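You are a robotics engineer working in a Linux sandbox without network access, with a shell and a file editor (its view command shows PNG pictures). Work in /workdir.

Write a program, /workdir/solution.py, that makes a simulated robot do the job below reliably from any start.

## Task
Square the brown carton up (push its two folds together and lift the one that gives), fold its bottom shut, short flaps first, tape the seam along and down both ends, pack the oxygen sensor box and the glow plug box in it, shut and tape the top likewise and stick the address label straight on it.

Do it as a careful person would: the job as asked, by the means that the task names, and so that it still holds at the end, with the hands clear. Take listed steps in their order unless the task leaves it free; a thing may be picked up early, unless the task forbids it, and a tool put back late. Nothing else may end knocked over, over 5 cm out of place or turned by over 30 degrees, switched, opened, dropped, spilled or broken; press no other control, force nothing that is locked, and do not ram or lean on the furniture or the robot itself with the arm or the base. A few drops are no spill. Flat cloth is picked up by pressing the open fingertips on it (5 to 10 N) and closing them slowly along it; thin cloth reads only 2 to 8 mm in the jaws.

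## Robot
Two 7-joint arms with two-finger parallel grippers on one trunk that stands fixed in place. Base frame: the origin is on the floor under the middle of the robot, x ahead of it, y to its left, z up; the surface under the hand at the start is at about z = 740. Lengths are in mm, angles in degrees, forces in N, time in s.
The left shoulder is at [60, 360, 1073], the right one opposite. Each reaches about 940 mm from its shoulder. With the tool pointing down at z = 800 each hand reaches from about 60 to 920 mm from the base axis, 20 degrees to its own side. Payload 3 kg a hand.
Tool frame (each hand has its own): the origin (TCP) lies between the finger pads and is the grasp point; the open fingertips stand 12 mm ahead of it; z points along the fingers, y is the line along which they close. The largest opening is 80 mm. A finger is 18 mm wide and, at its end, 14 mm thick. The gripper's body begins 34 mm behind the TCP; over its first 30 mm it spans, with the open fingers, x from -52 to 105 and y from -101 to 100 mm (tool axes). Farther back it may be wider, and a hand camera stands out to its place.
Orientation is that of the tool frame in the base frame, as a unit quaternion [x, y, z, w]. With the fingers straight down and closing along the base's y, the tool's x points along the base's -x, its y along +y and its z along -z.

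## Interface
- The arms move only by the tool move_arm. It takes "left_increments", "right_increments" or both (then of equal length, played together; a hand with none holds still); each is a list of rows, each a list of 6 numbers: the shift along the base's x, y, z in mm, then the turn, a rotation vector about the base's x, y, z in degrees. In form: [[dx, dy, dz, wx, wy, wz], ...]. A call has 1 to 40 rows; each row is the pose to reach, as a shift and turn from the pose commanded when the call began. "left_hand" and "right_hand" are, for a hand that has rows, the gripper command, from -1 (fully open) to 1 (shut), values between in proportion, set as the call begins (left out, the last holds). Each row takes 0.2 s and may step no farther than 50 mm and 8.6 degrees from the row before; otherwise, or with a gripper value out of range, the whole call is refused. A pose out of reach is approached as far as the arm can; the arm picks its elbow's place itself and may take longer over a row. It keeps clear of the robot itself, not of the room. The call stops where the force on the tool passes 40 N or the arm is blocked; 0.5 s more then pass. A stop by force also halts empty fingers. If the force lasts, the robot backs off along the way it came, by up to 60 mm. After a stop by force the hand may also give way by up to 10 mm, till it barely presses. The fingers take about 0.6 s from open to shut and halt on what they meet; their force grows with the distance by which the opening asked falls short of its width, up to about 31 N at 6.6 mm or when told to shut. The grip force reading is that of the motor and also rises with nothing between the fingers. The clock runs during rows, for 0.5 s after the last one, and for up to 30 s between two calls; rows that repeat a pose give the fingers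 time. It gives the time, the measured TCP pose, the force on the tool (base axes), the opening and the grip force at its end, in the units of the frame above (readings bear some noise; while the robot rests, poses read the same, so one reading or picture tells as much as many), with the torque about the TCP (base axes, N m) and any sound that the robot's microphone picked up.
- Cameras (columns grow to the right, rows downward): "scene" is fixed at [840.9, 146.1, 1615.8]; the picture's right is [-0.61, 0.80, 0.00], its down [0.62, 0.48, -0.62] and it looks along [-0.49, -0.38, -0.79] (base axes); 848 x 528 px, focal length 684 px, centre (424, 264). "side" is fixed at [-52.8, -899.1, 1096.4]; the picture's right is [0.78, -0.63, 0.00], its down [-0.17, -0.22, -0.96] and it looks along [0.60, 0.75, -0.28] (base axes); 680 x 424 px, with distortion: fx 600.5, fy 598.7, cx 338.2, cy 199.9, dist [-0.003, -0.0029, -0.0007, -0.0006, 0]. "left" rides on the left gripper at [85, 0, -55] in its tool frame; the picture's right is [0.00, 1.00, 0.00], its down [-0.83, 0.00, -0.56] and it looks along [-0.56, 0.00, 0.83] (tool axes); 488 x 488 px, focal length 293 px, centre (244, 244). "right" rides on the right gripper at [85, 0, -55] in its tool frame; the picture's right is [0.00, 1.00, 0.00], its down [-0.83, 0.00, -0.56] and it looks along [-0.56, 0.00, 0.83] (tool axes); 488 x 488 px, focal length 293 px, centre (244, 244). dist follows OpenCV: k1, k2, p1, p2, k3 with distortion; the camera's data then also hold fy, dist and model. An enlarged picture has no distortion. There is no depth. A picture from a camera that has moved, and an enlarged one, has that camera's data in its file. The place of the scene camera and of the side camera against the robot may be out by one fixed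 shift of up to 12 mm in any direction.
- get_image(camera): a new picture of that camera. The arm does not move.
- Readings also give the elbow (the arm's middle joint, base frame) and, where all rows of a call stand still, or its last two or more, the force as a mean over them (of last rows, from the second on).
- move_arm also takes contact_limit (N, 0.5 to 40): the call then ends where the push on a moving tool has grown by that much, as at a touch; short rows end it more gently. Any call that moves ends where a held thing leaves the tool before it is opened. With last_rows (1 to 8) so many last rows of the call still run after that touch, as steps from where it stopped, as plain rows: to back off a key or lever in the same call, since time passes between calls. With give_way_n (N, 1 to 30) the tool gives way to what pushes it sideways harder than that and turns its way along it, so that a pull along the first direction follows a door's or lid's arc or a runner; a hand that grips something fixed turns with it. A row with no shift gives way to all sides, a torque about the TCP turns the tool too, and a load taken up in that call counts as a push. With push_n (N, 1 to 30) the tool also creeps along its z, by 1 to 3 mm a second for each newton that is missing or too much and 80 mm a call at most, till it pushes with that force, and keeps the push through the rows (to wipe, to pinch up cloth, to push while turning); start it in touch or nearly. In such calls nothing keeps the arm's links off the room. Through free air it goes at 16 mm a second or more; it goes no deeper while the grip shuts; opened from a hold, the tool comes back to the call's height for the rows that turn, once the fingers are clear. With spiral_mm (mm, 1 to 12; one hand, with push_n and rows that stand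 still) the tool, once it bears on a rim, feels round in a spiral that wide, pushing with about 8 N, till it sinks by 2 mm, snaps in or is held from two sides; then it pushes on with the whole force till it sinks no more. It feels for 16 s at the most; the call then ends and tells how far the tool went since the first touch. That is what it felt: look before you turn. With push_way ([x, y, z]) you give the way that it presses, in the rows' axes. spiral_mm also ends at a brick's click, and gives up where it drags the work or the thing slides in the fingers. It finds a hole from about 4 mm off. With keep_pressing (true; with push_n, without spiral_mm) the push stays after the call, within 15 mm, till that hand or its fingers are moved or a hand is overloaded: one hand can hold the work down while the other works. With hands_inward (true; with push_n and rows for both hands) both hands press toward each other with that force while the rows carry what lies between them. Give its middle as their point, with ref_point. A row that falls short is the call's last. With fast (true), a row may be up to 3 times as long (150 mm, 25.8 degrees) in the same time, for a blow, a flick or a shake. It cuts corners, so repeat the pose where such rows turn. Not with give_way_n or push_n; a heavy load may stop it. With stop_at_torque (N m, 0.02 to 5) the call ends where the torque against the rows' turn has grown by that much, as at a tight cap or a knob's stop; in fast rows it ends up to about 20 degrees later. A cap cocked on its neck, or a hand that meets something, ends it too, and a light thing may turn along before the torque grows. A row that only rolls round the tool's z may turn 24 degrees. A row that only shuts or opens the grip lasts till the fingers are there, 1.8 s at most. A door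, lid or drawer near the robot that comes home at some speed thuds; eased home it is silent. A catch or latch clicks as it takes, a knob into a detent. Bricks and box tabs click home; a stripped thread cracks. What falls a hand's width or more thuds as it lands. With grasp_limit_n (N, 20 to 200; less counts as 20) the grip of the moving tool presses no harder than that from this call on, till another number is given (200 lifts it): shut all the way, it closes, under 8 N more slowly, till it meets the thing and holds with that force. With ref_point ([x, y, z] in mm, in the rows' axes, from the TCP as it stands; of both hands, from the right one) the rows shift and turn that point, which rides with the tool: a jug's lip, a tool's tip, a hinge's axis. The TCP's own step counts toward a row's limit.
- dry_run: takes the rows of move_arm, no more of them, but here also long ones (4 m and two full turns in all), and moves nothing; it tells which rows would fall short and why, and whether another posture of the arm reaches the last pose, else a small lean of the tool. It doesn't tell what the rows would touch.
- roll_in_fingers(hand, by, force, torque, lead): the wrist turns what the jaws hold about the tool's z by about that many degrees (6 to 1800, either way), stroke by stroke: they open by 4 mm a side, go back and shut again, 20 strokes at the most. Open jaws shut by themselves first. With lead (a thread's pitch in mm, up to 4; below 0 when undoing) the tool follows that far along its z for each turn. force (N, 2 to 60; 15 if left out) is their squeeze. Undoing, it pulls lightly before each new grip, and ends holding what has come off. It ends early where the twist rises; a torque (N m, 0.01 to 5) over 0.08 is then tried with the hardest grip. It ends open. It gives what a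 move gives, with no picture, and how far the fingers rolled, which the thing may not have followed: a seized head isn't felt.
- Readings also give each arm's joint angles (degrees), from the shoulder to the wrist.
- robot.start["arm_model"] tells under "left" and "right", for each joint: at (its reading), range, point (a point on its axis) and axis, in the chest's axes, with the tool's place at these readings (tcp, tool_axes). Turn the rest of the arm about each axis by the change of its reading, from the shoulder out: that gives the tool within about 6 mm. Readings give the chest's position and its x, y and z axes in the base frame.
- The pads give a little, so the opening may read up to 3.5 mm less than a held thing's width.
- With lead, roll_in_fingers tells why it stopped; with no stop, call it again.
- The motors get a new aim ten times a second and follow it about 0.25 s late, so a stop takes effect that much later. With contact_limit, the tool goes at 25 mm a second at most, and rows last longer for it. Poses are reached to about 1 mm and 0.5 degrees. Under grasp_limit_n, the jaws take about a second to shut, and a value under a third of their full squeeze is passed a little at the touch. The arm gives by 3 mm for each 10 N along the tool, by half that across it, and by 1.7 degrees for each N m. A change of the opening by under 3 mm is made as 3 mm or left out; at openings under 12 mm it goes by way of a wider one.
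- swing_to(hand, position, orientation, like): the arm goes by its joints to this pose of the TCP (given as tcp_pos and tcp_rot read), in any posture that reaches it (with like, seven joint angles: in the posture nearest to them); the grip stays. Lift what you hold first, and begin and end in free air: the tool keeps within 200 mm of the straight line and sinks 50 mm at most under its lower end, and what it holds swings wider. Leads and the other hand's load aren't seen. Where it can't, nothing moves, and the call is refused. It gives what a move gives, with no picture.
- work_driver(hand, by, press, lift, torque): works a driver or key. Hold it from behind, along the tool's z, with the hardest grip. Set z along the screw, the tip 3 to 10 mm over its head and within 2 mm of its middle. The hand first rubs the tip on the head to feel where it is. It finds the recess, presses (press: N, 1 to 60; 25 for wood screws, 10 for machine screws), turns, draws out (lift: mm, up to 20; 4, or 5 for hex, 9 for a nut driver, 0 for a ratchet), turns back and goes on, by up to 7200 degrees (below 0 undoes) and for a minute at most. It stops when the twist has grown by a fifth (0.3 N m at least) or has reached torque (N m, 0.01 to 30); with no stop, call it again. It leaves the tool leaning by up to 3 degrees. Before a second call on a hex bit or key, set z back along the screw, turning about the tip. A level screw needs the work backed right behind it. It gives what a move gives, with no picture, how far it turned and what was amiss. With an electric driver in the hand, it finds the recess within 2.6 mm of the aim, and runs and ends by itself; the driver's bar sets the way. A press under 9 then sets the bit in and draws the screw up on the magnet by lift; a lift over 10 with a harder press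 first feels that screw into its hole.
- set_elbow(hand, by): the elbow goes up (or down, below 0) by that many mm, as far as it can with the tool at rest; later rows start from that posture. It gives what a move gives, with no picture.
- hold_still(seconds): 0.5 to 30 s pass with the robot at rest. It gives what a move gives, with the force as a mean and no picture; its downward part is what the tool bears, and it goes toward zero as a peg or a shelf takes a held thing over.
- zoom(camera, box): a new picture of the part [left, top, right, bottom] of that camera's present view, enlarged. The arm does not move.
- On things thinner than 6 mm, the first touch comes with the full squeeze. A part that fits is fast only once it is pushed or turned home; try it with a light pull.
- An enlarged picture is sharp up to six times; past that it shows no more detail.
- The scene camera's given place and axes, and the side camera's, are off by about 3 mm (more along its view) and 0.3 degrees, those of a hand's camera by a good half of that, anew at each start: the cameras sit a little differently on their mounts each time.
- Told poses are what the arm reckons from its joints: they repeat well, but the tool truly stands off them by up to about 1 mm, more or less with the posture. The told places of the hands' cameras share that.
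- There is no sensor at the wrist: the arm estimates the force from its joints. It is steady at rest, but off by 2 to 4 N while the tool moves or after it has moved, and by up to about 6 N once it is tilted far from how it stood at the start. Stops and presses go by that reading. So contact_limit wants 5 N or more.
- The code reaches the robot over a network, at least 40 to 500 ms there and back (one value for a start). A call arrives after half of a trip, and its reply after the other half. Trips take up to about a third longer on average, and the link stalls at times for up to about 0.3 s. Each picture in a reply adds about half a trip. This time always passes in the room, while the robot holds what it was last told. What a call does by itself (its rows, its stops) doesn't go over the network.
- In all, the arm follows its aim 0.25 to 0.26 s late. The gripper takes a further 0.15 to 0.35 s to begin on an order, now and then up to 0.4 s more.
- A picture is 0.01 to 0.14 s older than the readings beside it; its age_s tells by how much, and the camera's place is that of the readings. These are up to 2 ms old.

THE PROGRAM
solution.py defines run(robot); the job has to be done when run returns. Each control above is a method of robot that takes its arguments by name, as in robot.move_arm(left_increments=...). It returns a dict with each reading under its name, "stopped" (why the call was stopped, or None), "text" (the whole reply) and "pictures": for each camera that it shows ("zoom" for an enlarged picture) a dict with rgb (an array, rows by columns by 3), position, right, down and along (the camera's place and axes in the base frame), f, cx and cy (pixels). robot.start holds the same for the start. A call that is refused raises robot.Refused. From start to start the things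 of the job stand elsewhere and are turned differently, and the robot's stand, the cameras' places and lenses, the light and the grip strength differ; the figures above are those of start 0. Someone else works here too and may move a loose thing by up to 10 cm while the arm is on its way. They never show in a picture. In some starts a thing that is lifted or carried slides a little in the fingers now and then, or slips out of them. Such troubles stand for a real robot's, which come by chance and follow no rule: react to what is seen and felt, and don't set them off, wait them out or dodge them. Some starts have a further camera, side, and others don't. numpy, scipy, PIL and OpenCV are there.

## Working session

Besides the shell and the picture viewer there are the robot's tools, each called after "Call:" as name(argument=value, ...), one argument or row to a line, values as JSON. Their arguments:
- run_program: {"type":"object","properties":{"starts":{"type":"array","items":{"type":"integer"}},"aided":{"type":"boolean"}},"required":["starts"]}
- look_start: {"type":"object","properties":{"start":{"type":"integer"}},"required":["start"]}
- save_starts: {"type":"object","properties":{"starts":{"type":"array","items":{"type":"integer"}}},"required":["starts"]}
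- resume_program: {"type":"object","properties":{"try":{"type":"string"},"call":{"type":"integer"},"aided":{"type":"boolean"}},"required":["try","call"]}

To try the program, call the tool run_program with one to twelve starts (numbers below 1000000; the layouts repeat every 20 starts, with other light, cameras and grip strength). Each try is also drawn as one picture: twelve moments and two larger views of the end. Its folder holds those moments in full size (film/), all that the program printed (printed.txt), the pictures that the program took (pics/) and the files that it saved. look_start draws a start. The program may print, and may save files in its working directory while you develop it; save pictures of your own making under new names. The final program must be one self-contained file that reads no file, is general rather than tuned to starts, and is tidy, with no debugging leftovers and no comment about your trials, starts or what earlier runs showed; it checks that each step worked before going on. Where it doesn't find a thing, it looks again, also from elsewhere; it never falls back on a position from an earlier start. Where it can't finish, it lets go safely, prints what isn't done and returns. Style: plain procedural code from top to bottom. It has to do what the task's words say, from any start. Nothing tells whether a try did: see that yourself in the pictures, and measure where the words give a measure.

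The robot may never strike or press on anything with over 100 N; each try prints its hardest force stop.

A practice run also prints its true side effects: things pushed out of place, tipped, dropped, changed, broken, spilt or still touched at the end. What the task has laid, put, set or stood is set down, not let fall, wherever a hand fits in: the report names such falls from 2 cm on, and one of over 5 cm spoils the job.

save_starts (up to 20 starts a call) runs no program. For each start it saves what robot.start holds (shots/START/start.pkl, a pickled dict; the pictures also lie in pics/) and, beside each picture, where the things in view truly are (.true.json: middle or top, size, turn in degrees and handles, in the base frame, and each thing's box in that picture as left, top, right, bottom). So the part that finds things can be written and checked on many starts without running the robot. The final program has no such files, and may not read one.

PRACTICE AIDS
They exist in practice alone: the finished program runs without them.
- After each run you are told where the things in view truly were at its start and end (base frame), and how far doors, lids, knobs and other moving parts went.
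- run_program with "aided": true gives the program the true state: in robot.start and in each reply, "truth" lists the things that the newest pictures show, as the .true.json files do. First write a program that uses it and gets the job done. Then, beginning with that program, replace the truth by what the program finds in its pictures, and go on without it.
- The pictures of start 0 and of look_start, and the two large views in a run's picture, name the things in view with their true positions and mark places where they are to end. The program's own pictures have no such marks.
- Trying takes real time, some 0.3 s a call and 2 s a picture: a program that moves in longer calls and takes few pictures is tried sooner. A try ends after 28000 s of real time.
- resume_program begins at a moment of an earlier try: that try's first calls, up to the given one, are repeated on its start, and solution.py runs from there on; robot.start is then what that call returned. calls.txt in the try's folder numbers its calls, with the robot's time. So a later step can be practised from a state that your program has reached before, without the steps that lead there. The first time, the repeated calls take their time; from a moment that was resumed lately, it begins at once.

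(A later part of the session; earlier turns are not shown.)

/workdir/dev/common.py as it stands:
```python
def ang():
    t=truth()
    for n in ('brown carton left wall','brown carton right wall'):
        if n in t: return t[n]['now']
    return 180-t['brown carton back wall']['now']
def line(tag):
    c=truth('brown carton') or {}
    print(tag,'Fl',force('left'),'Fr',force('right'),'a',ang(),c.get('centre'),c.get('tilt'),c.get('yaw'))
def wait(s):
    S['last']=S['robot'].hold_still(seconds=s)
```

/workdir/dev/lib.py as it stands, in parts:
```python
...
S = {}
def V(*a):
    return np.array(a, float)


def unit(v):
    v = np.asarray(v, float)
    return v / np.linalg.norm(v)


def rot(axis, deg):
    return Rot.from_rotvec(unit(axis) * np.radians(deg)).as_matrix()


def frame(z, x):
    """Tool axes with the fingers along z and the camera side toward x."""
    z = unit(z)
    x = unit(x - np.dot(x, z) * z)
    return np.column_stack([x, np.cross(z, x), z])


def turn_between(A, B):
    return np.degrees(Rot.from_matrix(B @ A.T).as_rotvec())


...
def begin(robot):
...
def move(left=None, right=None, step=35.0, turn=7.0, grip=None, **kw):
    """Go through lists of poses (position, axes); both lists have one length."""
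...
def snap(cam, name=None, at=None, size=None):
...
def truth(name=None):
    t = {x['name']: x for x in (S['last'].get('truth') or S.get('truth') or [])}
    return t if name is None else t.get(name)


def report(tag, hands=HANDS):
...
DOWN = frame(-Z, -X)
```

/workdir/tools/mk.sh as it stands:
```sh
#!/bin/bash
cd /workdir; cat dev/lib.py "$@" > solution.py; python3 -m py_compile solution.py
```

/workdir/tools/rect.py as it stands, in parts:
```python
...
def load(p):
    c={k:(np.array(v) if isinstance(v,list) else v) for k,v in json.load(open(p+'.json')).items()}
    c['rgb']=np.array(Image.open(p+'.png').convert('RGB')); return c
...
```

View /workdir/out/t.png

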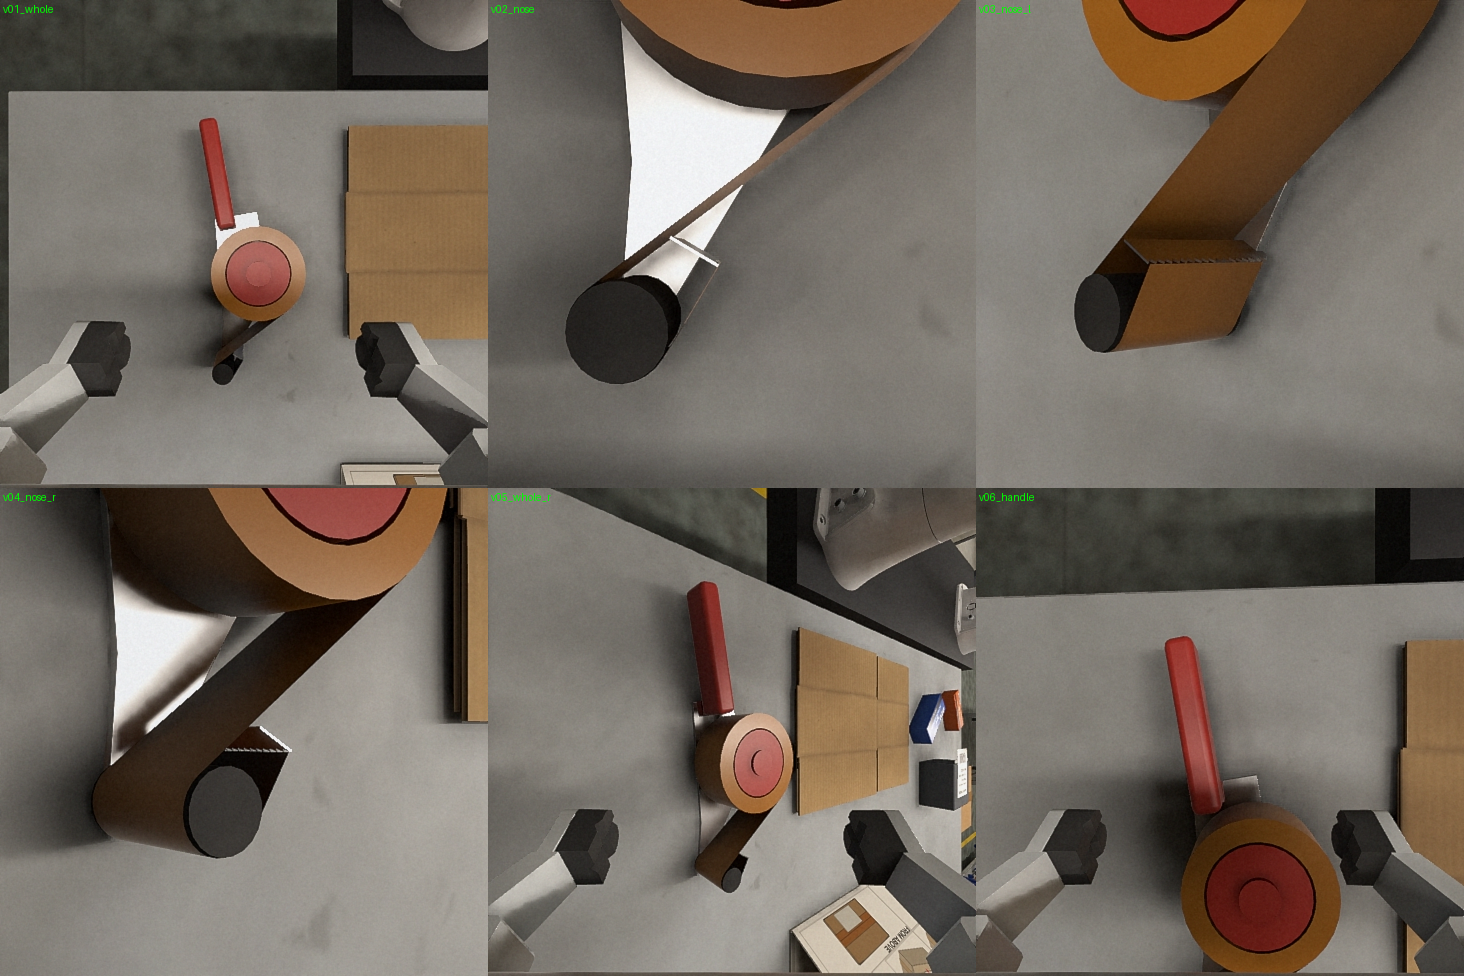

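View /workdir/out/t2.png

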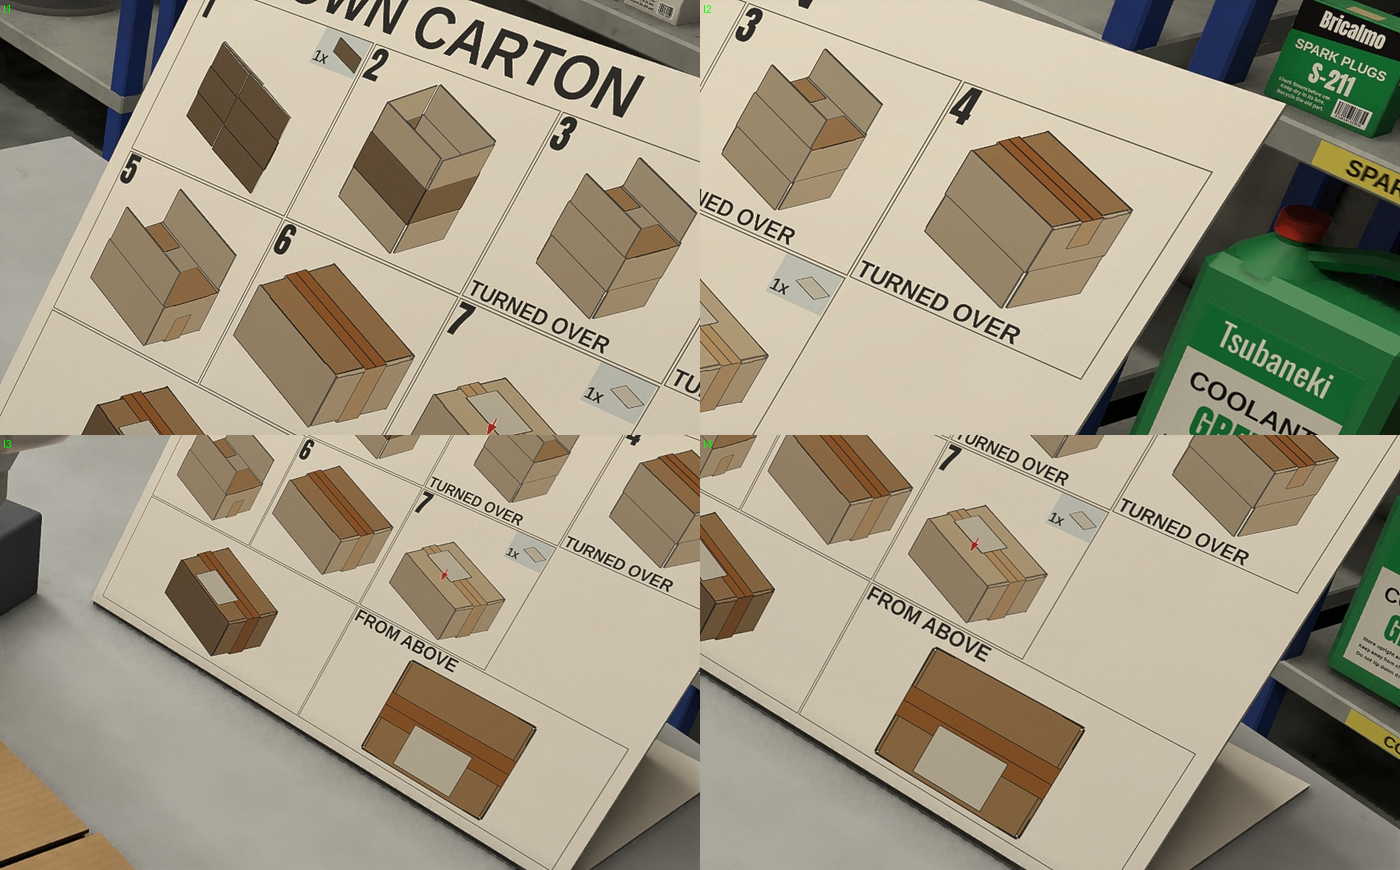

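```bash
cd /workdir; cat runs/012_start4/printed.txt | cut -c1-200; tail -5 runs/012_start4/calls.txt | cut -c1-200; cat dev/e3.py; python3 - <<'E'
import pickle
s=pickle.load(open('shots/4/start.pkl','rb'))
print(s.keys()); 
import json
print(json.dumps(s['arm_model'])[:2500])
E
```

```text
press Fl [-0.5  5.8  2.8] Fr [-0.9 -2.2  6. ] a 99.1 [370.0, -316.0, 742.0] 0 -90.0
lo Fl [0.  0.6 0.1] Fr [-0.7 -0.5  3.3] a 97.9 [370.0, -311.0, 742.0] 0 -90.0
a110 Fl [ 0.1  4.3 -1.7] Fr [-2.5 -4.8  1.3] a 106.3 [370.0, -297.0, 743.0] 1 -90.0
lo Fl [-0.9  0.5  0.2] Fr [-2.3 -0.5  0.9] a 104.4 [370.0, -293.0, 742.0] 0 -90.0
a125 Fl [-1.5  0.2  0.9] Fr [ 0.  -0.7 -0.5] a 117.7 [371.0, -287.0, 742.0] 0 -90.0
a140 Fl [-0.5  0.8  1.1] Fr [-1.4 -0.7  1.9] a 132.4 [371.0, -283.0, 742.0] 0 -90.0
  stopped: stopped in row 6 (right hand): the force on the tool passed its limit at 54 N (the readings are from after the stop); the commanded pose is now the measured one
a150 Fl [-0.3  0.7  0.1] Fr [-0.6 -1.3  5.2] a 135.0 [372.0, -272.0, 742.0] 0 -90.0
b135 Fl [ 0.3  0.6 -0.7] Fr [-2.9 -0.4 -0.1] a 126.4 [370.0, -279.0, 742.0] 0 -90.0
b120 Fl [ 0.6  0.9 -0.2] Fr [-1.5  0.5 -1.4] a 109.3 [370.0, -279.0, 742.0] 0 -90.0
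b110 Fl [ 0.6  0.7 -0.2] Fr [-1.4  0.3 -0.7] a 98.9 [370.0, -279.0, 742.0] 0 -90.0
b100 Fl [0.5 0.7 0.2] Fr [-3.2  0.1  0.3] a 90.5 [370.0, -279.0, 742.0] 0 -90.0
b90 Fl [0.8 0.6 0.7] Fr [-0.9  0.7 -1. ] a 90.3 [370.0, -279.0, 742.0] 0 -90.0
b80 Fl [0.6 0.6 0.7] Fr [-0.6  0.4 -1.4] a 90.3 [370.0, -279.0, 742.0] 0 -90.0
off Fl [0.9 1.  0.8] Fr [-2.6  1.  -0.7] a 90.3 [370.0, -279.0, 742.0] 0 -90.0
20s Fl [0.6 1.1 0.6] Fr [-2.8  1.6 -1. ] a 90.3 [370.0, -279.0, 742.0] 0 -90.0
25 48.9 s move_arm
26 50.9 s move_arm
27 52.2 s move_arm
28 73.0 s hold_still
29 73.3 s zoom
def run(robot):
    begin(robot)
    P=V(450,100,1000)
    go('left',(P,frame(-Z,-X)),opening=40)
    go('right',view_pose(P+V(0,0,60),Y,X,420)); report('r')
    snap('right','side',at=P+V(0,0,80),size=300)
    print(json.dumps([np.asarray(a).tolist() for a in measured('left')]))
    go('left',(P,frame(-Z,-Y)),opening=0)
    snap('right','front',at=P+V(0,0,80),size=300)
    snap('right','tips',at=P+V(0,0,20),size=110)
    print(json.dumps([np.asarray(a).tolist() for a in measured('left')]))
    go('left',(P,frame(-Z,-Y)),opening=80)
    snap('right','open',at=P+V(0,0,20),size=200)
dict_keys(['stopped', 'text', 't', 'left_tcp_pos', 'left_tcp_rot', 'left_force', 'left_wrist_torque', 'left_opening', 'left_gripper_force', 'left_joint angles', 'left_elbow', 'right_tcp_pos', 'right_tcp_rot', 'right_force', 'right_wrist_torque', 'right_opening', 'right_gripper_force', 'right_joint angles', 'right_elbow', 'chest position', 'chest axes', 'pictures', 'arm_model'])
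{"left": {"at": [10.39, 12.75, 4.88, 100.28, -1.18, 67.04, 15.63], "range": [[-164.0, 164.0], [-99.0, 99.0], [-164.0, 164.0], [6.0, 174.0], [-164.0, 164.0], [-33.0, 179.0], [-209.0, 119.0]], "point": [[60.0, 360.0, 0.0], [60.0, 360.0, 0.0], [128.6, 347.4, 308.2], [206.2, 326.0, 290.1], [578.1, 223.8, 216.1], [578.1, 223.8, 216.1], [662.8, 200.2, 109.0]], "axis": [[0.0, 0.0, -1.0], [0.1804, 0.9836, 0.0], [-0.2171, 0.0398, -0.9753], [0.2615, 0.965, -0.0188], [-0.8866, 0.2478, 0.3904], [0.2692, 0.9631, 0.0001], [0.0003, -0.0002, 1.0]], "slides": [false, false, false, false, false, false, false], "tcp": [662.8, 200.2, 9.0], "tool_axes": [[-1.0, -0.0002, 0.0003], [-0.0002, 1.0, 0.0002], [-0.0003, 0.0002, -1.0]]}, "right": {"at": [-2.96, 0.73, 0.18, 130.33, -0.01, 48.96, -2.79], "range": [[-164.0, 164.0], [-99.0, 99.0], [-164.0, 164.0], [6.0, 174.0], [-164.0, 164.0], [-33.0, 179.0], [-209.0, 119.0]], "point": [[60.0, -360.0, 0.0], [60.0, -360.0, 0.0], [64.0, -360.2, 316.0], [146.4, -364.2, 314.9], [489.7, -380.9, 124.9], [489.7, -380.9, 124.9], [577.6, -385.1, 17.9]], "axis": [[0.0, 0.0, 1.0], [0.0516, 0.9987, 0.0], [0.0127, -0.0007, 0.9999], [0.0485, 0.9988, 0.0], [0.7531, -0.0365, -0.6569], [0.0483, 0.9988, -0.0001], [-0.0004, -0.0001, -1.0]], "slides": [false, false, false, false, false, false, false], "tcp": [577.5, -385.1, -82.1], "tool_axes": [[-1.0, -0.0004, 0.0004], [-0.0004, 1.0, -0.0001], [-0.0004, -0.0001, -1.0]]}}
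```

View /workdir/runs/012_start4/film.png

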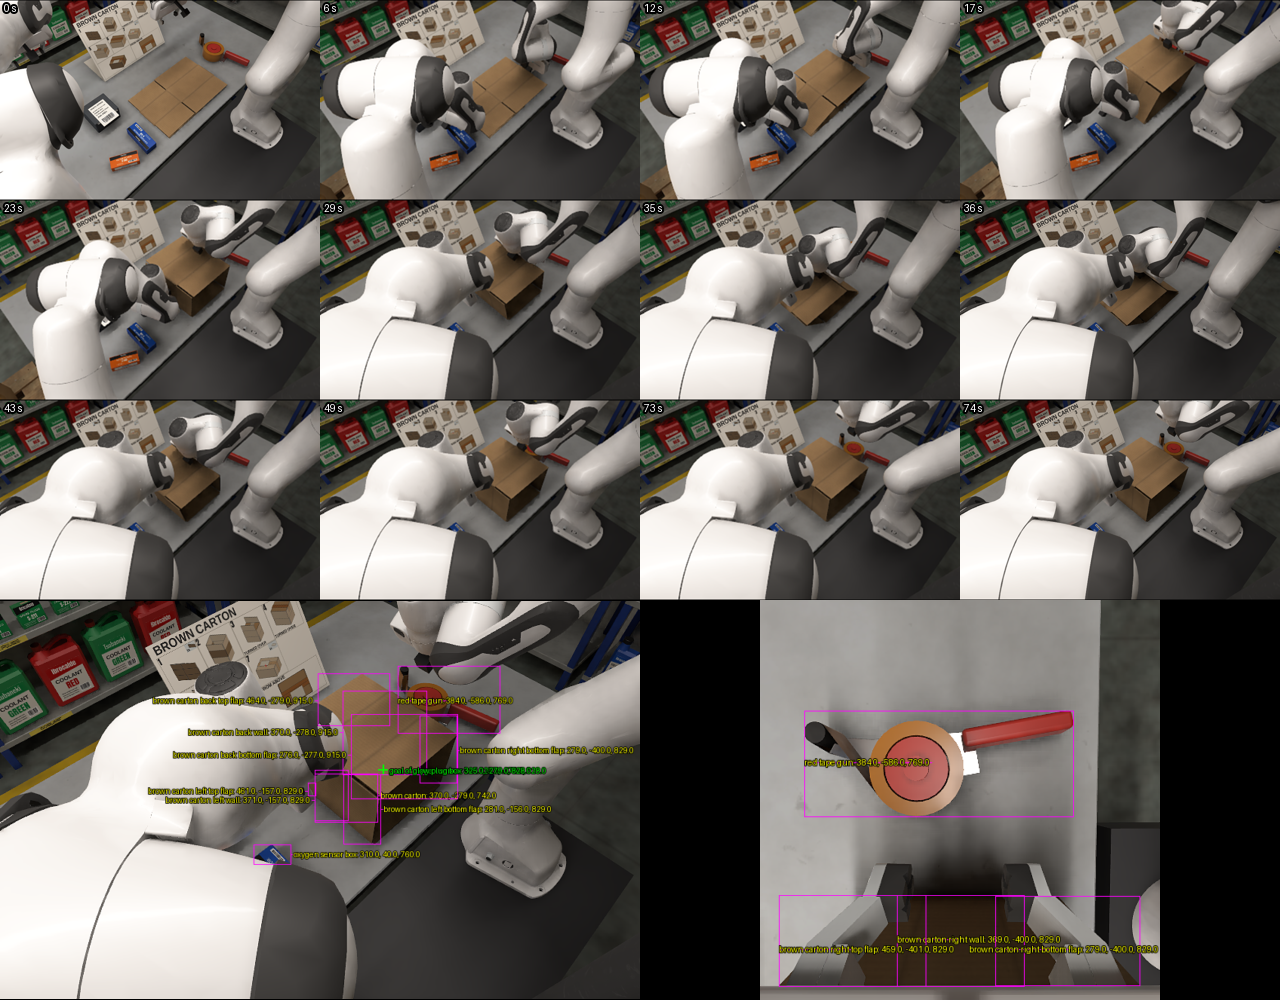

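```bash
cd /workdir
cat > dev/flip.py <<'E'
def wall_pose(c, n_out, up, gamma=42):
    """Tool pose whose fingertips touch a wall at c; the wrist stands off toward up."""
    g=np.radians(gamma)
    R=frame(-n_out*np.cos(g)-up*np.sin(g), n_out*np.sin(g)-up*np.cos(g))
    return c-R@V(-9,0,12),R
def hold_poses(c,e1,up,off,gap):
    return wall_pose(c+off+e1*(123.5+gap),e1,up),wall_pose(c+off-e1*(123.5+gap),-e1,up)
def both(L,**kw):
    return move(left=[a for a,b in L],right=[b for a,b in L],**kw)
def flaps():
    t=truth(); c=t.get('brown carton',{})
    print('    ',c.get('centre'),c.get('yaw'),c.get('tilt'),' '.join('%s=%.0f'%(''.join(w[0] for w in n.split()[2:]),x['now']) for n,x in sorted(t.items()) if 'now' in x))
E
cat > dev/e7.py <<'E'
def run(robot):
    begin(robot)
    c=V(370,-279,829); e1=Y; up=unit(Z-X); off=V(-15,0,25)
    L,R=hold_poses(c,e1,up,off,30)
    move(left=[(L[0]+V(0,30,150),L[1]),L],right=[(R[0]+V(0,-30,150),R[1]),R],grip={'left':50,'right':50}); report('near')
    both([hold_poses(c,e1,up,off,3)],step=10); report('3'); flaps()
    both([hold_poses(c,e1,up,off,-2.5)],step=3); report('sq'); flaps()
    c1=V(470,-230,877)
    path=[hold_poses(c+Z*30,e1,up,off,-2.5)]
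    both(path,step=10); report('lift'); flaps()
    path=[]
    for a in np.linspace(0,90,10):
        Q=rot(Y,a); cc=c+(c1-c)*a/90; cc[2]=740+15+137*np.sin(np.radians(a))+89*np.cos(np.radians(a))+10
        path.append(hold_poses(cc,e1,Q@up,Q@off,-2.5))
    both(path,step=15,turn=4); report('turned'); flaps()
    snap('scene','turned')
    both([hold_poses(c1,e1,Q@up,Q@off,-2.5)],step=5); report('down'); flaps()
    both([hold_poses(c1,e1,Q@up,Q@off,25)],step=5); report('rel'); flaps()
    move(left=(S['left'][0]+V(0,30,150),S['left'][1]),right=(S['right'][0]+V(0,-30,150),S['right'][1])); report('away'); flaps()
    snap('scene','up'); flaps()
E
tools/mk.sh dev/common.py dev/flip.py dev/e7.py
```

```text
(no output)
```

Call:
resume_program(
  try="012_start4",
  call=28,
  aided=true,
)

```text
start 4: the program ran to its end; ended at 94 s after 10 calls; force stops 1, the hardest at 54 N; side effects: none; picture: runs/015_start4/film.png
truly, at the start (base frame, mm): brown carton middle [370.0, -165.0, 742.0], turned -90.0 degrees; oxygen sensor box middle [310.0, 40.0, 760.0], turned -2.0 degrees; brown carton inside top [325.0, -165.0, 828.0], turned -90.0 degrees; glow plug box middle [283.0, 150.0, 757.0], turned -118.0 degrees; address label middle [485.0, 90.0, 815.0], turned -90.0 degrees; brown carton back top flap middle [464.0, -335.0, 752.0], turned to 0.0 degrees (shut 90.0, open 0.0); leaflet middle [769.0, -250.0, 873.0], turned -90.0 degrees; brown carton back wall middle [370.0, -335.0, 752.0], turned to 178.0 degrees (shut 90.0, open 0.0); red tape gun middle [384.0, -586.0, 769.0], turned 10.0 degrees; brown carton front top flap middle [464.0, -165.0, 742.0], turned to 0.0 degrees (shut 90.0, open 0.0); label feeder middle [511.0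, 90.0, 777.0], turned -90.0 degrees; brown carton left top flap middle [460.0, -130.0, 749.0], turned to 0.0 degrees (shut 90.0, open 0.0); brown carton back bottom flap middle [276.0, -335.0, 752.0], turned to 0.0 degrees (shut 90.0, open 0.0); brown carton left wall middle [370.0, -130.0, 749.0], turned to 2.0 degrees (shut 90.0, open 0.0); brown carton front bottom flap middle [276.0, -165.0, 742.0], turned to 0.0 degrees (shut 90.0, open 0.0)
truly, at the end (base frame, mm): brown carton middle [370.0, -279.0, 742.0], turned -90.0 degrees; oxygen sensor box middle [310.0, 40.0, 760.0], turned -2.0 degrees; glow plug box middle [283.0, 150.0, 757.0], turned -118.0 degrees; address label middle [485.0, 90.0, 815.0], turned -90.0 degrees; brown carton right wall middle [369.0, -400.0, 829.0], turned to 90.3 degrees (shut 90.0, open 0.0); brown carton right bottom flap middle [279.0, -400.0, 829.0], turned to 0.0 degrees (shut 90.0, open 0.0); brown carton right top flap middle [459.0, -401.0, 829.0], turned to 0.0 degrees (shut 90.0, open 0.0); brown carton left top flap middle [461.0, -157.0, 829.0], turned to 0.0 degrees (shut 90.0, open 0.0); brown carton back wall middle [370.0, -278.0, 915.0], turned to 89.7 degrees (shut 90.0, open 0.0); brown carton back bottom flap middle [276.0, -277.0, 915.0], turned to 0.0 degrees (shut 90.0, open 0.0); red tape gun middle [384.0, -586.0, 769.0], turned 10.0 degrees; brown carton back top flap middle [464.0, -279.0, 915.0], turned to 0.0 degrees (shut 90.0, open 0.0); brown carton left wall middle [371.0, -157.0, 829.0], turned to 90.3 degrees (shut 90.0, open 0.0); label feeder middle [511.0, 90.0, 777.0], turned -90.0 degrees; brown carton left bottom flap middle [281.0, -156.0, 829.0], turned to 0.0 degrees (shut 90.0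, open 0.0); brown carton front bottom flap middle [276.0, -278.0, 742.0], turned to 0.2 degrees (shut 90.0, open 0.0)
truly, parts that move: brown carton back top flap turns from 90 (shut) to 0 (open) degrees: 0 at the start, 0 to 0 on the way, 0 at the end; brown carton back wall turns from 90 (shut) to 0 (open) degrees: 178 at the start, 45 to 178 on the way, 89.7 at the end; brown carton front top flap turns from 90 (shut) to 0 (open) degrees: 0 at the start, 0 to 0.2 on the way, 0.2 at the end; brown carton left top flap turns from 90 (shut) to 0 (open) degrees: 0 at the start, 0 to 0 on the way, 0 at the end; brown carton back bottom flap turns from 90 (shut) to 0 (open) degrees: 0 at the start, 0 to 0 on the way, 0 at the end; brown carton left wall turns from 90 (shut) to 0 (open) degrees: 2 at the start, 2 to 135 on the way, 90.3 at the end; brown carton front bottom flap turns from 90 (shut) to 0 (open) degrees: 0 at the start, 0 to 0.2 on the way, 0.2 at the end; brown carton right wall turns from 90 (shut) to 0 (open) degrees: 97.9 at the start, 90.3 to 135 on the way, 90.3 at the end
est at 54 N']
sq t=80 | l p[ 354. -103.  893.] F[-1.8  2.6  2. ] o50.2 | r p[ 355. -449.  885.] F[0.7 0.2 3.3] o50.2 ["left hand out of reach, approached as far as the arm can: row 2 (row 2: the arm would meet the robot's body; short by 5.0 mm and 0.0 degrees)", 'stops so far: 1, the hardest at 54 N']
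     [370.0, -279.0, 742.0] -90.0 0 bbf=0 btf=0 bw=90 fbf=0 ftf=0 lbf=0 ltf=0 lw=90 rbf=0 rtf=0 rw=90
  short left [ 353.8 -104.4  891.5] [ 354.1 -143.1  884.9] ["left hand out of reach, approached as far as the arm can: row 1 (row 1: the arm would meet the robot's body; short by 7.0 mm and 0.0 degrees)", 'stops so far: 1, the hardest at 54 N']
lift t=81 | l p[ 354. -104.  892.] F[-1.7  2.3  1.2] o50.2 | r p[ 354. -449.  891.] F[0.8 1.1 2. ] o50.2 ["left hand out of reach, approached as far as the arm can: row 1 (row 1: the arm would meet the robot's body; short by 7.0 mm and 0.0 degrees)", 'stops so far: 1, the hardest at 54 N']
     [370.0, -279.0, 742.0] -90.0 0 bbf=0 btf=0 bw=90 fbf=0 ftf=0 lbf=0 ltf=0 lw=90 rbf=0 rtf=0 rw=90
  short left [ 353.8 -104.4  891.5] [495.9 -94.1 917.9] ["left hand out of reach, approached as far as the arm can: row 1 (row 1: the arm would meet the robot's body; short by 13.0 mm and 0.0 degrees)", 'stops so far: 1, the hardest at 54 N']
turned t=82 | l p[ 354. -104.  892.] F[-1.6  2.2  1.2] o50.2 | r p[ 355. -449.  889.] F[1.  0.7 2.2] o50.2 ["left hand out of reach, approached as far as the arm can: row 1 (row 1: the arm would meet the robot's body; short by 13.0 mm and 0.0 degrees)", 'stops so far: 1, the hardest at 54 N']
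     [370.0, -279.0, 742.0] -90.0 0 bbf=0 btf=0 bw=90 fbf=0 ftf=0 lbf=0 ltf=0 lw=90 rbf=0 rtf=0 rw=90
down t=90 | l p[496. -94. 893.] F[-1.4  1.4  0.2] o50.2 | r p[ 354. -449.  864.] F[-0.4  0.   2.3] o50.2 ['stops so far: 1, the hardest at 54 N']
     [370.0, -279.0, 742.0] -90.0 0 bbf=0 btf=0 bw=90 fbf=0 lbf=0 ltf=0 lw=90 rbf=0 rtf=0 rw=90
rel t=92 | l p[496. -66. 893.] F[0.3 1.5 2.3] o50.2 | r p[ 354. -476.  864.] F[-0.1  2.   2.6] o50.2 ['stops so far: 1, the hardest at 54 N']
     [370.0, -279.0, 742.0] -90.0 0 bbf=0 btf=0 bw=90 fbf=0 lbf=0 ltf=0 lw=90 rbf=0 rtf=0 rw=90
away t=94 | l p[ 496.  -37. 1043.] F[0.2 1.7 1.3] o50.2 | r p[ 354. -507. 1014.] F[-1.2  1.7  2. ] o50.2 ['stops so far: 1, the hardest at 54 N']
     [370.0, -279.0, 742.0] -90.0 0 bbf=0 btf=0 bw=90 fbf=0 lbf=0 ltf=0 lw=90 rbf=0 rtf=0 rw=90
     [370.0, -279.0, 742.0] -90.0 0 bbf=0 btf=0 bw=90 fbf=0 lbf=0 ltf=0 lw=90 rbf=0 rtf=0 rw=90
```

```bash
cd /workdir; head -8 runs/015_start4/printed.txt | cut -c1-400; ls runs/015_start4 runs/015_start4/film; cat runs/015_start4/calls.txt | tail -12
```

```text
  short left [ 353.9 -102.4  892.3] [ 354.1 -110.6  854.9] ["left hand out of reach, approached as far as the arm can: row 17 (row 17: the arm would meet the robot's body; short by 8.0 mm and 0.0 degrees)", 'stops so far: 1, the hardest at 54 N']
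near t=78 | l p[ 354. -102.  892.] F[-2.1  2.5  2.2] o50.2 | r p[ 354. -454.  884.] F[0.2 0.  3.7] o50.2 ["left hand out of reach, approached as far as the arm can: row 17 (row 17: the arm would meet the robot's body; short by 8.0 mm and 0.0 degrees)", 'stops so far: 1, the hardest at 54 N']
  short left [ 353.8 -102.8  892.6] [ 354.1 -137.6  854.9] ["left hand out of reach, approached as far as the arm can: row 1 (row 1: the arm would meet the robot's body; short by 9.0 mm and 0.0 degrees)", 'stops so far: 1, the hardest at 54 N']
3 t=79 | l p[ 354. -103.  893.] F[-1.8  2.7  2. ] o50.2 | r p[ 354. -450.  885.] F[0.6 0.3 3.2] o50.2 ["left hand out of reach, approached as far as the arm can: row 1 (row 1: the arm would meet the robot's body; short by 9.0 mm and 0.0 degrees)", 'stops so far: 1, the hardest at 54 N']
     [370.0, -279.0, 742.0] -90.0 0 bbf=0 btf=0 bw=90 fbf=0 ftf=0 lbf=0 ltf=0 lw=90 rbf=0 rtf=0 rw=90
  short left [ 353.8 -102.8  892.6] [ 354.1 -143.1  854.9] ["left hand out of reach, approached as far as the arm can: row 2 (row 2: the arm would meet the robot's body; short by 5.0 mm and 0.0 degrees)", 'stops so far: 1, the hardest at 54 N']
sq t=80 | l p[ 354. -103.  893.] F[-1.8  2.6  2. ] o50.2 | r p[ 355. -449.  885.] F[0.7 0.2 3.3] o50.2 ["left hand out of reach, approached as far as the arm can: row 2 (row 2: the arm would meet the robot's body; short by 5.0 mm and 0.0 degrees)", 'stops so far: 1, the hardest at 54 N']
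     [370.0, -279.0, 742.0] -90.0 0 bbf=0 btf=0 bw=90 fbf=0 ftf=0 lbf=0 ltf=0 lw=90 rbf=0 rtf=0 rw=90
runs/015_start4:
calls.txt
film
film.png
pics
printed.txt
solution.py
v01_turned.json
v01_turned.png
v02_up.json
v02_up.png

runs/015_start4/film:
00_21s.png
01_27s.png
02_33s.png
03_39s.png
04_45s.png
05_51s.png
06_73s.png
07_78s.png
08_83s.png
09_90s.png
10_94s.png
11_94s.png
27 52.2 s move_arm
28 73.0 s hold_still
29 78.0 s move_arm
30 79.1 s move_arm
31 80.3 s move_arm
32 81.3 s move_arm
33 82.3 s move_arm
34 82.7 s get_image
35 89.7 s move_arm
36 91.7 s move_arm
37 93.5 s move_arm
38 93.8 s get_image
```

View /workdir/runs/015_start4/film.png

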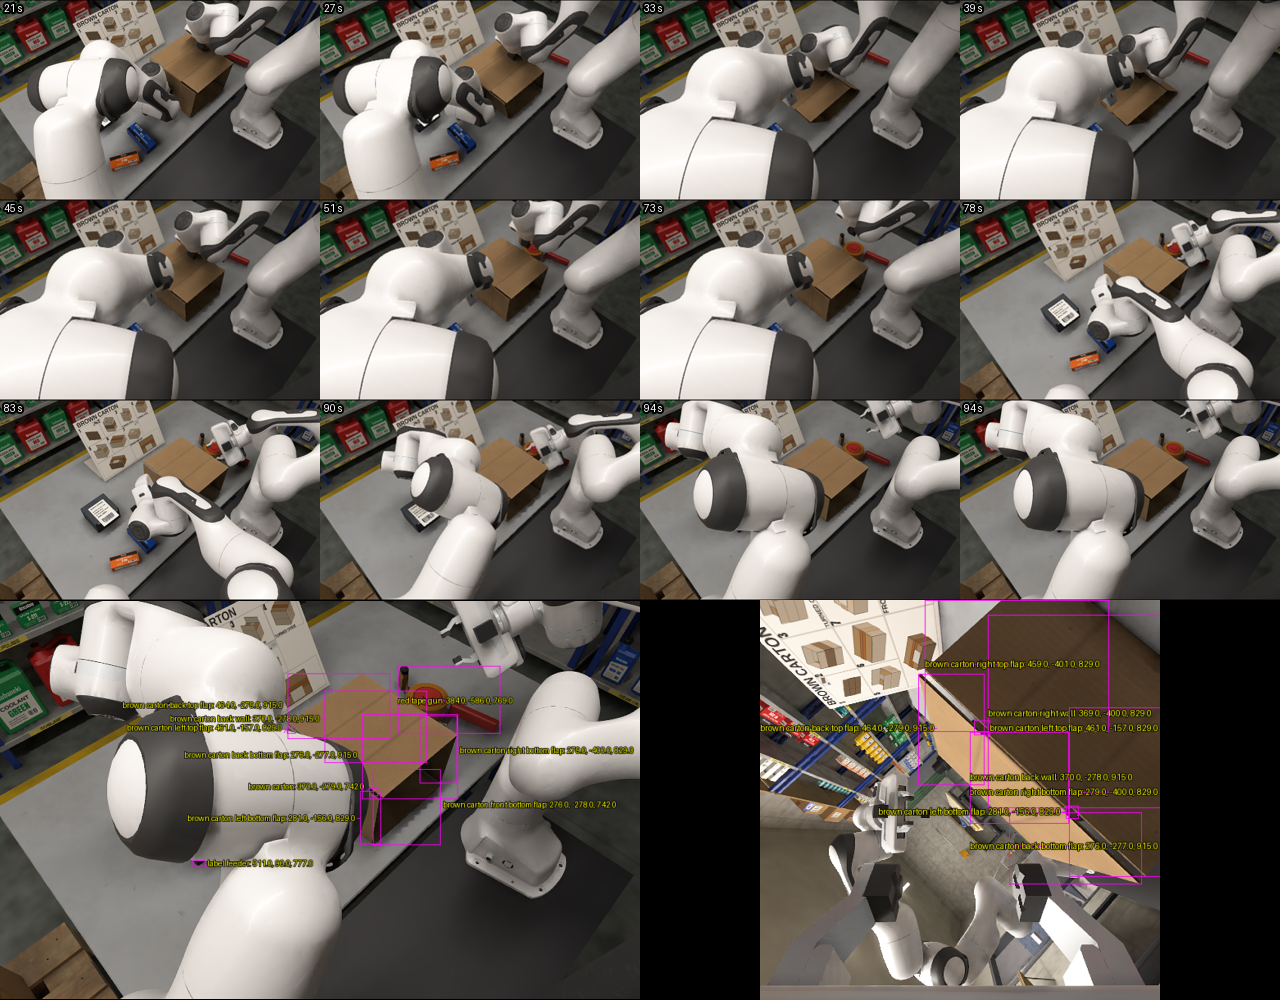

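```bash
cd /workdir; cat > dev/e8.py <<'E'
def run(robot):
    begin(robot)
    log=[]
    def rec(tag):
        r=S['last']; log.append(dict(tag=tag,**{k:np.asarray(r[k]).tolist() for k in r if k.startswith(('left_','right_','chest'))}))
    rec('start')
    c=V(420,-100,1000); e1=Y; up=unit(Z-X)
    seq=[]
    seq.append(((V(400,100,1000),frame(-Z,Y)),(V(400,-400,1000),frame(-Z,-Y))))
    seq.append(hold_poses(c,e1,Z,V(0,0,0),30))
    seq.append(hold_poses(c,e1,up,V(0,0,0),30))
    seq.append(hold_poses(c,e1,Z,V(0,0,0),30))
    seq.append(hold_poses(c,e1,unit(Z+X),V(0,0,0),30))
    seq.append(((V(400,100,1000),frame(-Z,Y)),(V(400,-400,1000),frame(-Z,-Y))))
    seq.append(((V(400,200,1000),DOWN),(V(400,-400,1000),DOWN)))
    seq.append(((V(550,0,1000),frame(-Z,-Y)),(V(500,-300,1100),frame(X,-Z))))
    seq.append(((V(400,200,1000),DOWN),(V(400,-400,1000),DOWN)))
    for i,(L,R) in enumerate(seq):
        A,B=S['left'],S['right']
        n=6
        for k in range(1,n+1):
            f=lambda a,b:(a[0]+(b[0]-a[0])*k/n,Rot.from_rotvec(np.radians(turn_between(a[1],b[1]))*k/n).as_matrix()@a[1])
            move(left=f(A,L),right=f(B,R)); rec('%d.%d'%(i,k))
    for k in range(3):
        move(left=[S['left']]*5,right=[S['right']]*5); rec('still')
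    json.dump(log,open('log.json','w'))
    print(robot.dry_run(left_increments=[[0,-300,0,0,0,0],[0,-600,0,0,0,90]]))
E
tools/mk.sh dev/common.py dev/flip.py dev/e8.py
```

```text
(no output)
```

Call:
run_program(
  starts=[4],
)

```text
start 4: the program ran to its end; ended at 82 s after 58 calls; force stops 0; side effects: none; picture: runs/016_start4/film.png
truly, at the start (base frame, mm): brown carton middle [370.0, -165.0, 742.0], turned -90.0 degrees; oxygen sensor box middle [310.0, 40.0, 760.0], turned -2.0 degrees; brown carton inside top [325.0, -165.0, 828.0], turned -90.0 degrees; glow plug box middle [283.0, 150.0, 757.0], turned -118.0 degrees; address label middle [485.0, 90.0, 815.0], turned -90.0 degrees; brown carton back top flap middle [464.0, -335.0, 752.0], turned to 0.0 degrees (shut 90.0, open 0.0); leaflet middle [769.0, -250.0, 873.0], turned -90.0 degrees; brown carton back wall middle [370.0, -335.0, 752.0], turned to 178.0 degrees (shut 90.0, open 0.0); red tape gun middle [384.0, -586.0, 769.0], turned 10.0 degrees; brown carton front top flap middle [464.0, -165.0, 742.0], turned to 0.0 degrees (shut 90.0, open 0.0); label feeder middle [511.0, 90.0, 777.0], turned -90.0 degrees; brown carton left top flap middle [460.0, -130.0, 749.0], turned to 0.0 degrees (shut 90.0, open 0.0); brown carton back bottom flap middle [276.0, -335.0, 752.0], turned to 0.0 degrees (shut 90.0, open 0.0); brown carton left wall middle [370.0, -130.0, 749.0], turned to 2.0 degrees (shut 90.0, open 0.0); brown carton front bottom flap middle [276.0, -165.0, 742.0], turned to 0.0 degrees (shut 90.0, open 0.0)
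truly, at the end (base frame, mm): brown carton middle [370.0, -165.0, 742.0], turned -90.0 degrees; oxygen sensor box middle [310.0, 40.0, 760.0], turned -2.0 degrees; brown carton inside top [325.0, -165.0, 828.0], turned -90.0 degrees; glow plug box middle [283.0, 150.0, 757.0], turned -118.0 degrees; address label middle [485.0, 90.0, 815.0], turned -90.0 degrees; brown carton back wall middle [370.0, -335.0, 752.0], turned to 178.0 degrees (shut 90.0, open 0.0); brown carton back top flap middle [464.0, -335.0, 752.0], turned to 0.0 degrees (shut 90.0, open 0.0); label feeder middle [511.0, 90.0, 777.0], turned -90.0 degrees; brown carton back bottom flap middle [276.0, -335.0, 752.0], turned to 0.0 degrees (shut 90.0, open 0.0); red tape gun middle [384.0, -586.0, 769.0], turned 10.0 degrees; brown carton front top flap middle [464.0, -165.0, 742.0], turned to 0.0 degrees (shut 90.0, open 0.0); brown carton front bottom flap middle [276.0, -165.0, 742.0], turned to 0.0 degrees (shut 90.0, open 0.0); brown carton left wall middle [370.0, -130.0, 749.0], turned to 2.0 degrees (shut 90.0, open 0.0); brown carton left top flap middle [460.0, -130.0, 749.0], turned to 0.0 degrees (shut 90.0, open 0.0); brown carton left bottom flap middle [280.0, -130.0, 749.0], turned to 0.0 degrees (shut 90.0, open 0.0); leaflet middle [769.0, -250.0, 873.0], turned -90.0 degrees
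truly, parts that move: brown carton back top flap turns from 90 (shut) to 0 (open) degrees: 0 at the start, 0 to 0 on the way, 0 at the end; brown carton back wall turns from 90 (shut) to 0 (open) degrees: 178 at the start, 178 to 178 on the way, 178 at the end; brown carton front top flap turns from 90 (shut) to 0 (open) degrees: 0 at the start, 0 to 0 on the way, 0 at the end; brown carton left top flap turns from 90 (shut) to 0 (open) degrees: 0 at the start, 0 to 0 on the way, 0 at the end; brown carton back bottom flap turns from 90 (shut) to 0 (open) degrees: 0 at the start, 0 to 0 on the way, 0 at the end; brown carton left wall turns from 90 (shut) to 0 (open) degrees: 2 at the start, 2 to 2 on the way, 2 at the end; brown carton front bottom flap turns from 90 (shut) to 0 (open) degrees: 0 at the start, 0 to 0 on the way, 0 at the end; brown carton left bottom flap turns from 90 (shut) to 0 (open) degrees: 0 at the start, 0 to 0 on the way, 0 at the end
{'stopped': None, 'text': 'left hand would fall short: row 2 (row 2: the arm would meet the other arm; short by 116.0 mm and 35.0 degrees; no clear posture reaches the last pose from here)', 'left hand would fall short': 'row 2 (row 2: the arm would meet the other arm; short by 116.0 mm and 35.0 degrees; no clear posture reaches the last pose from here)', 'pictures': {}}
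```

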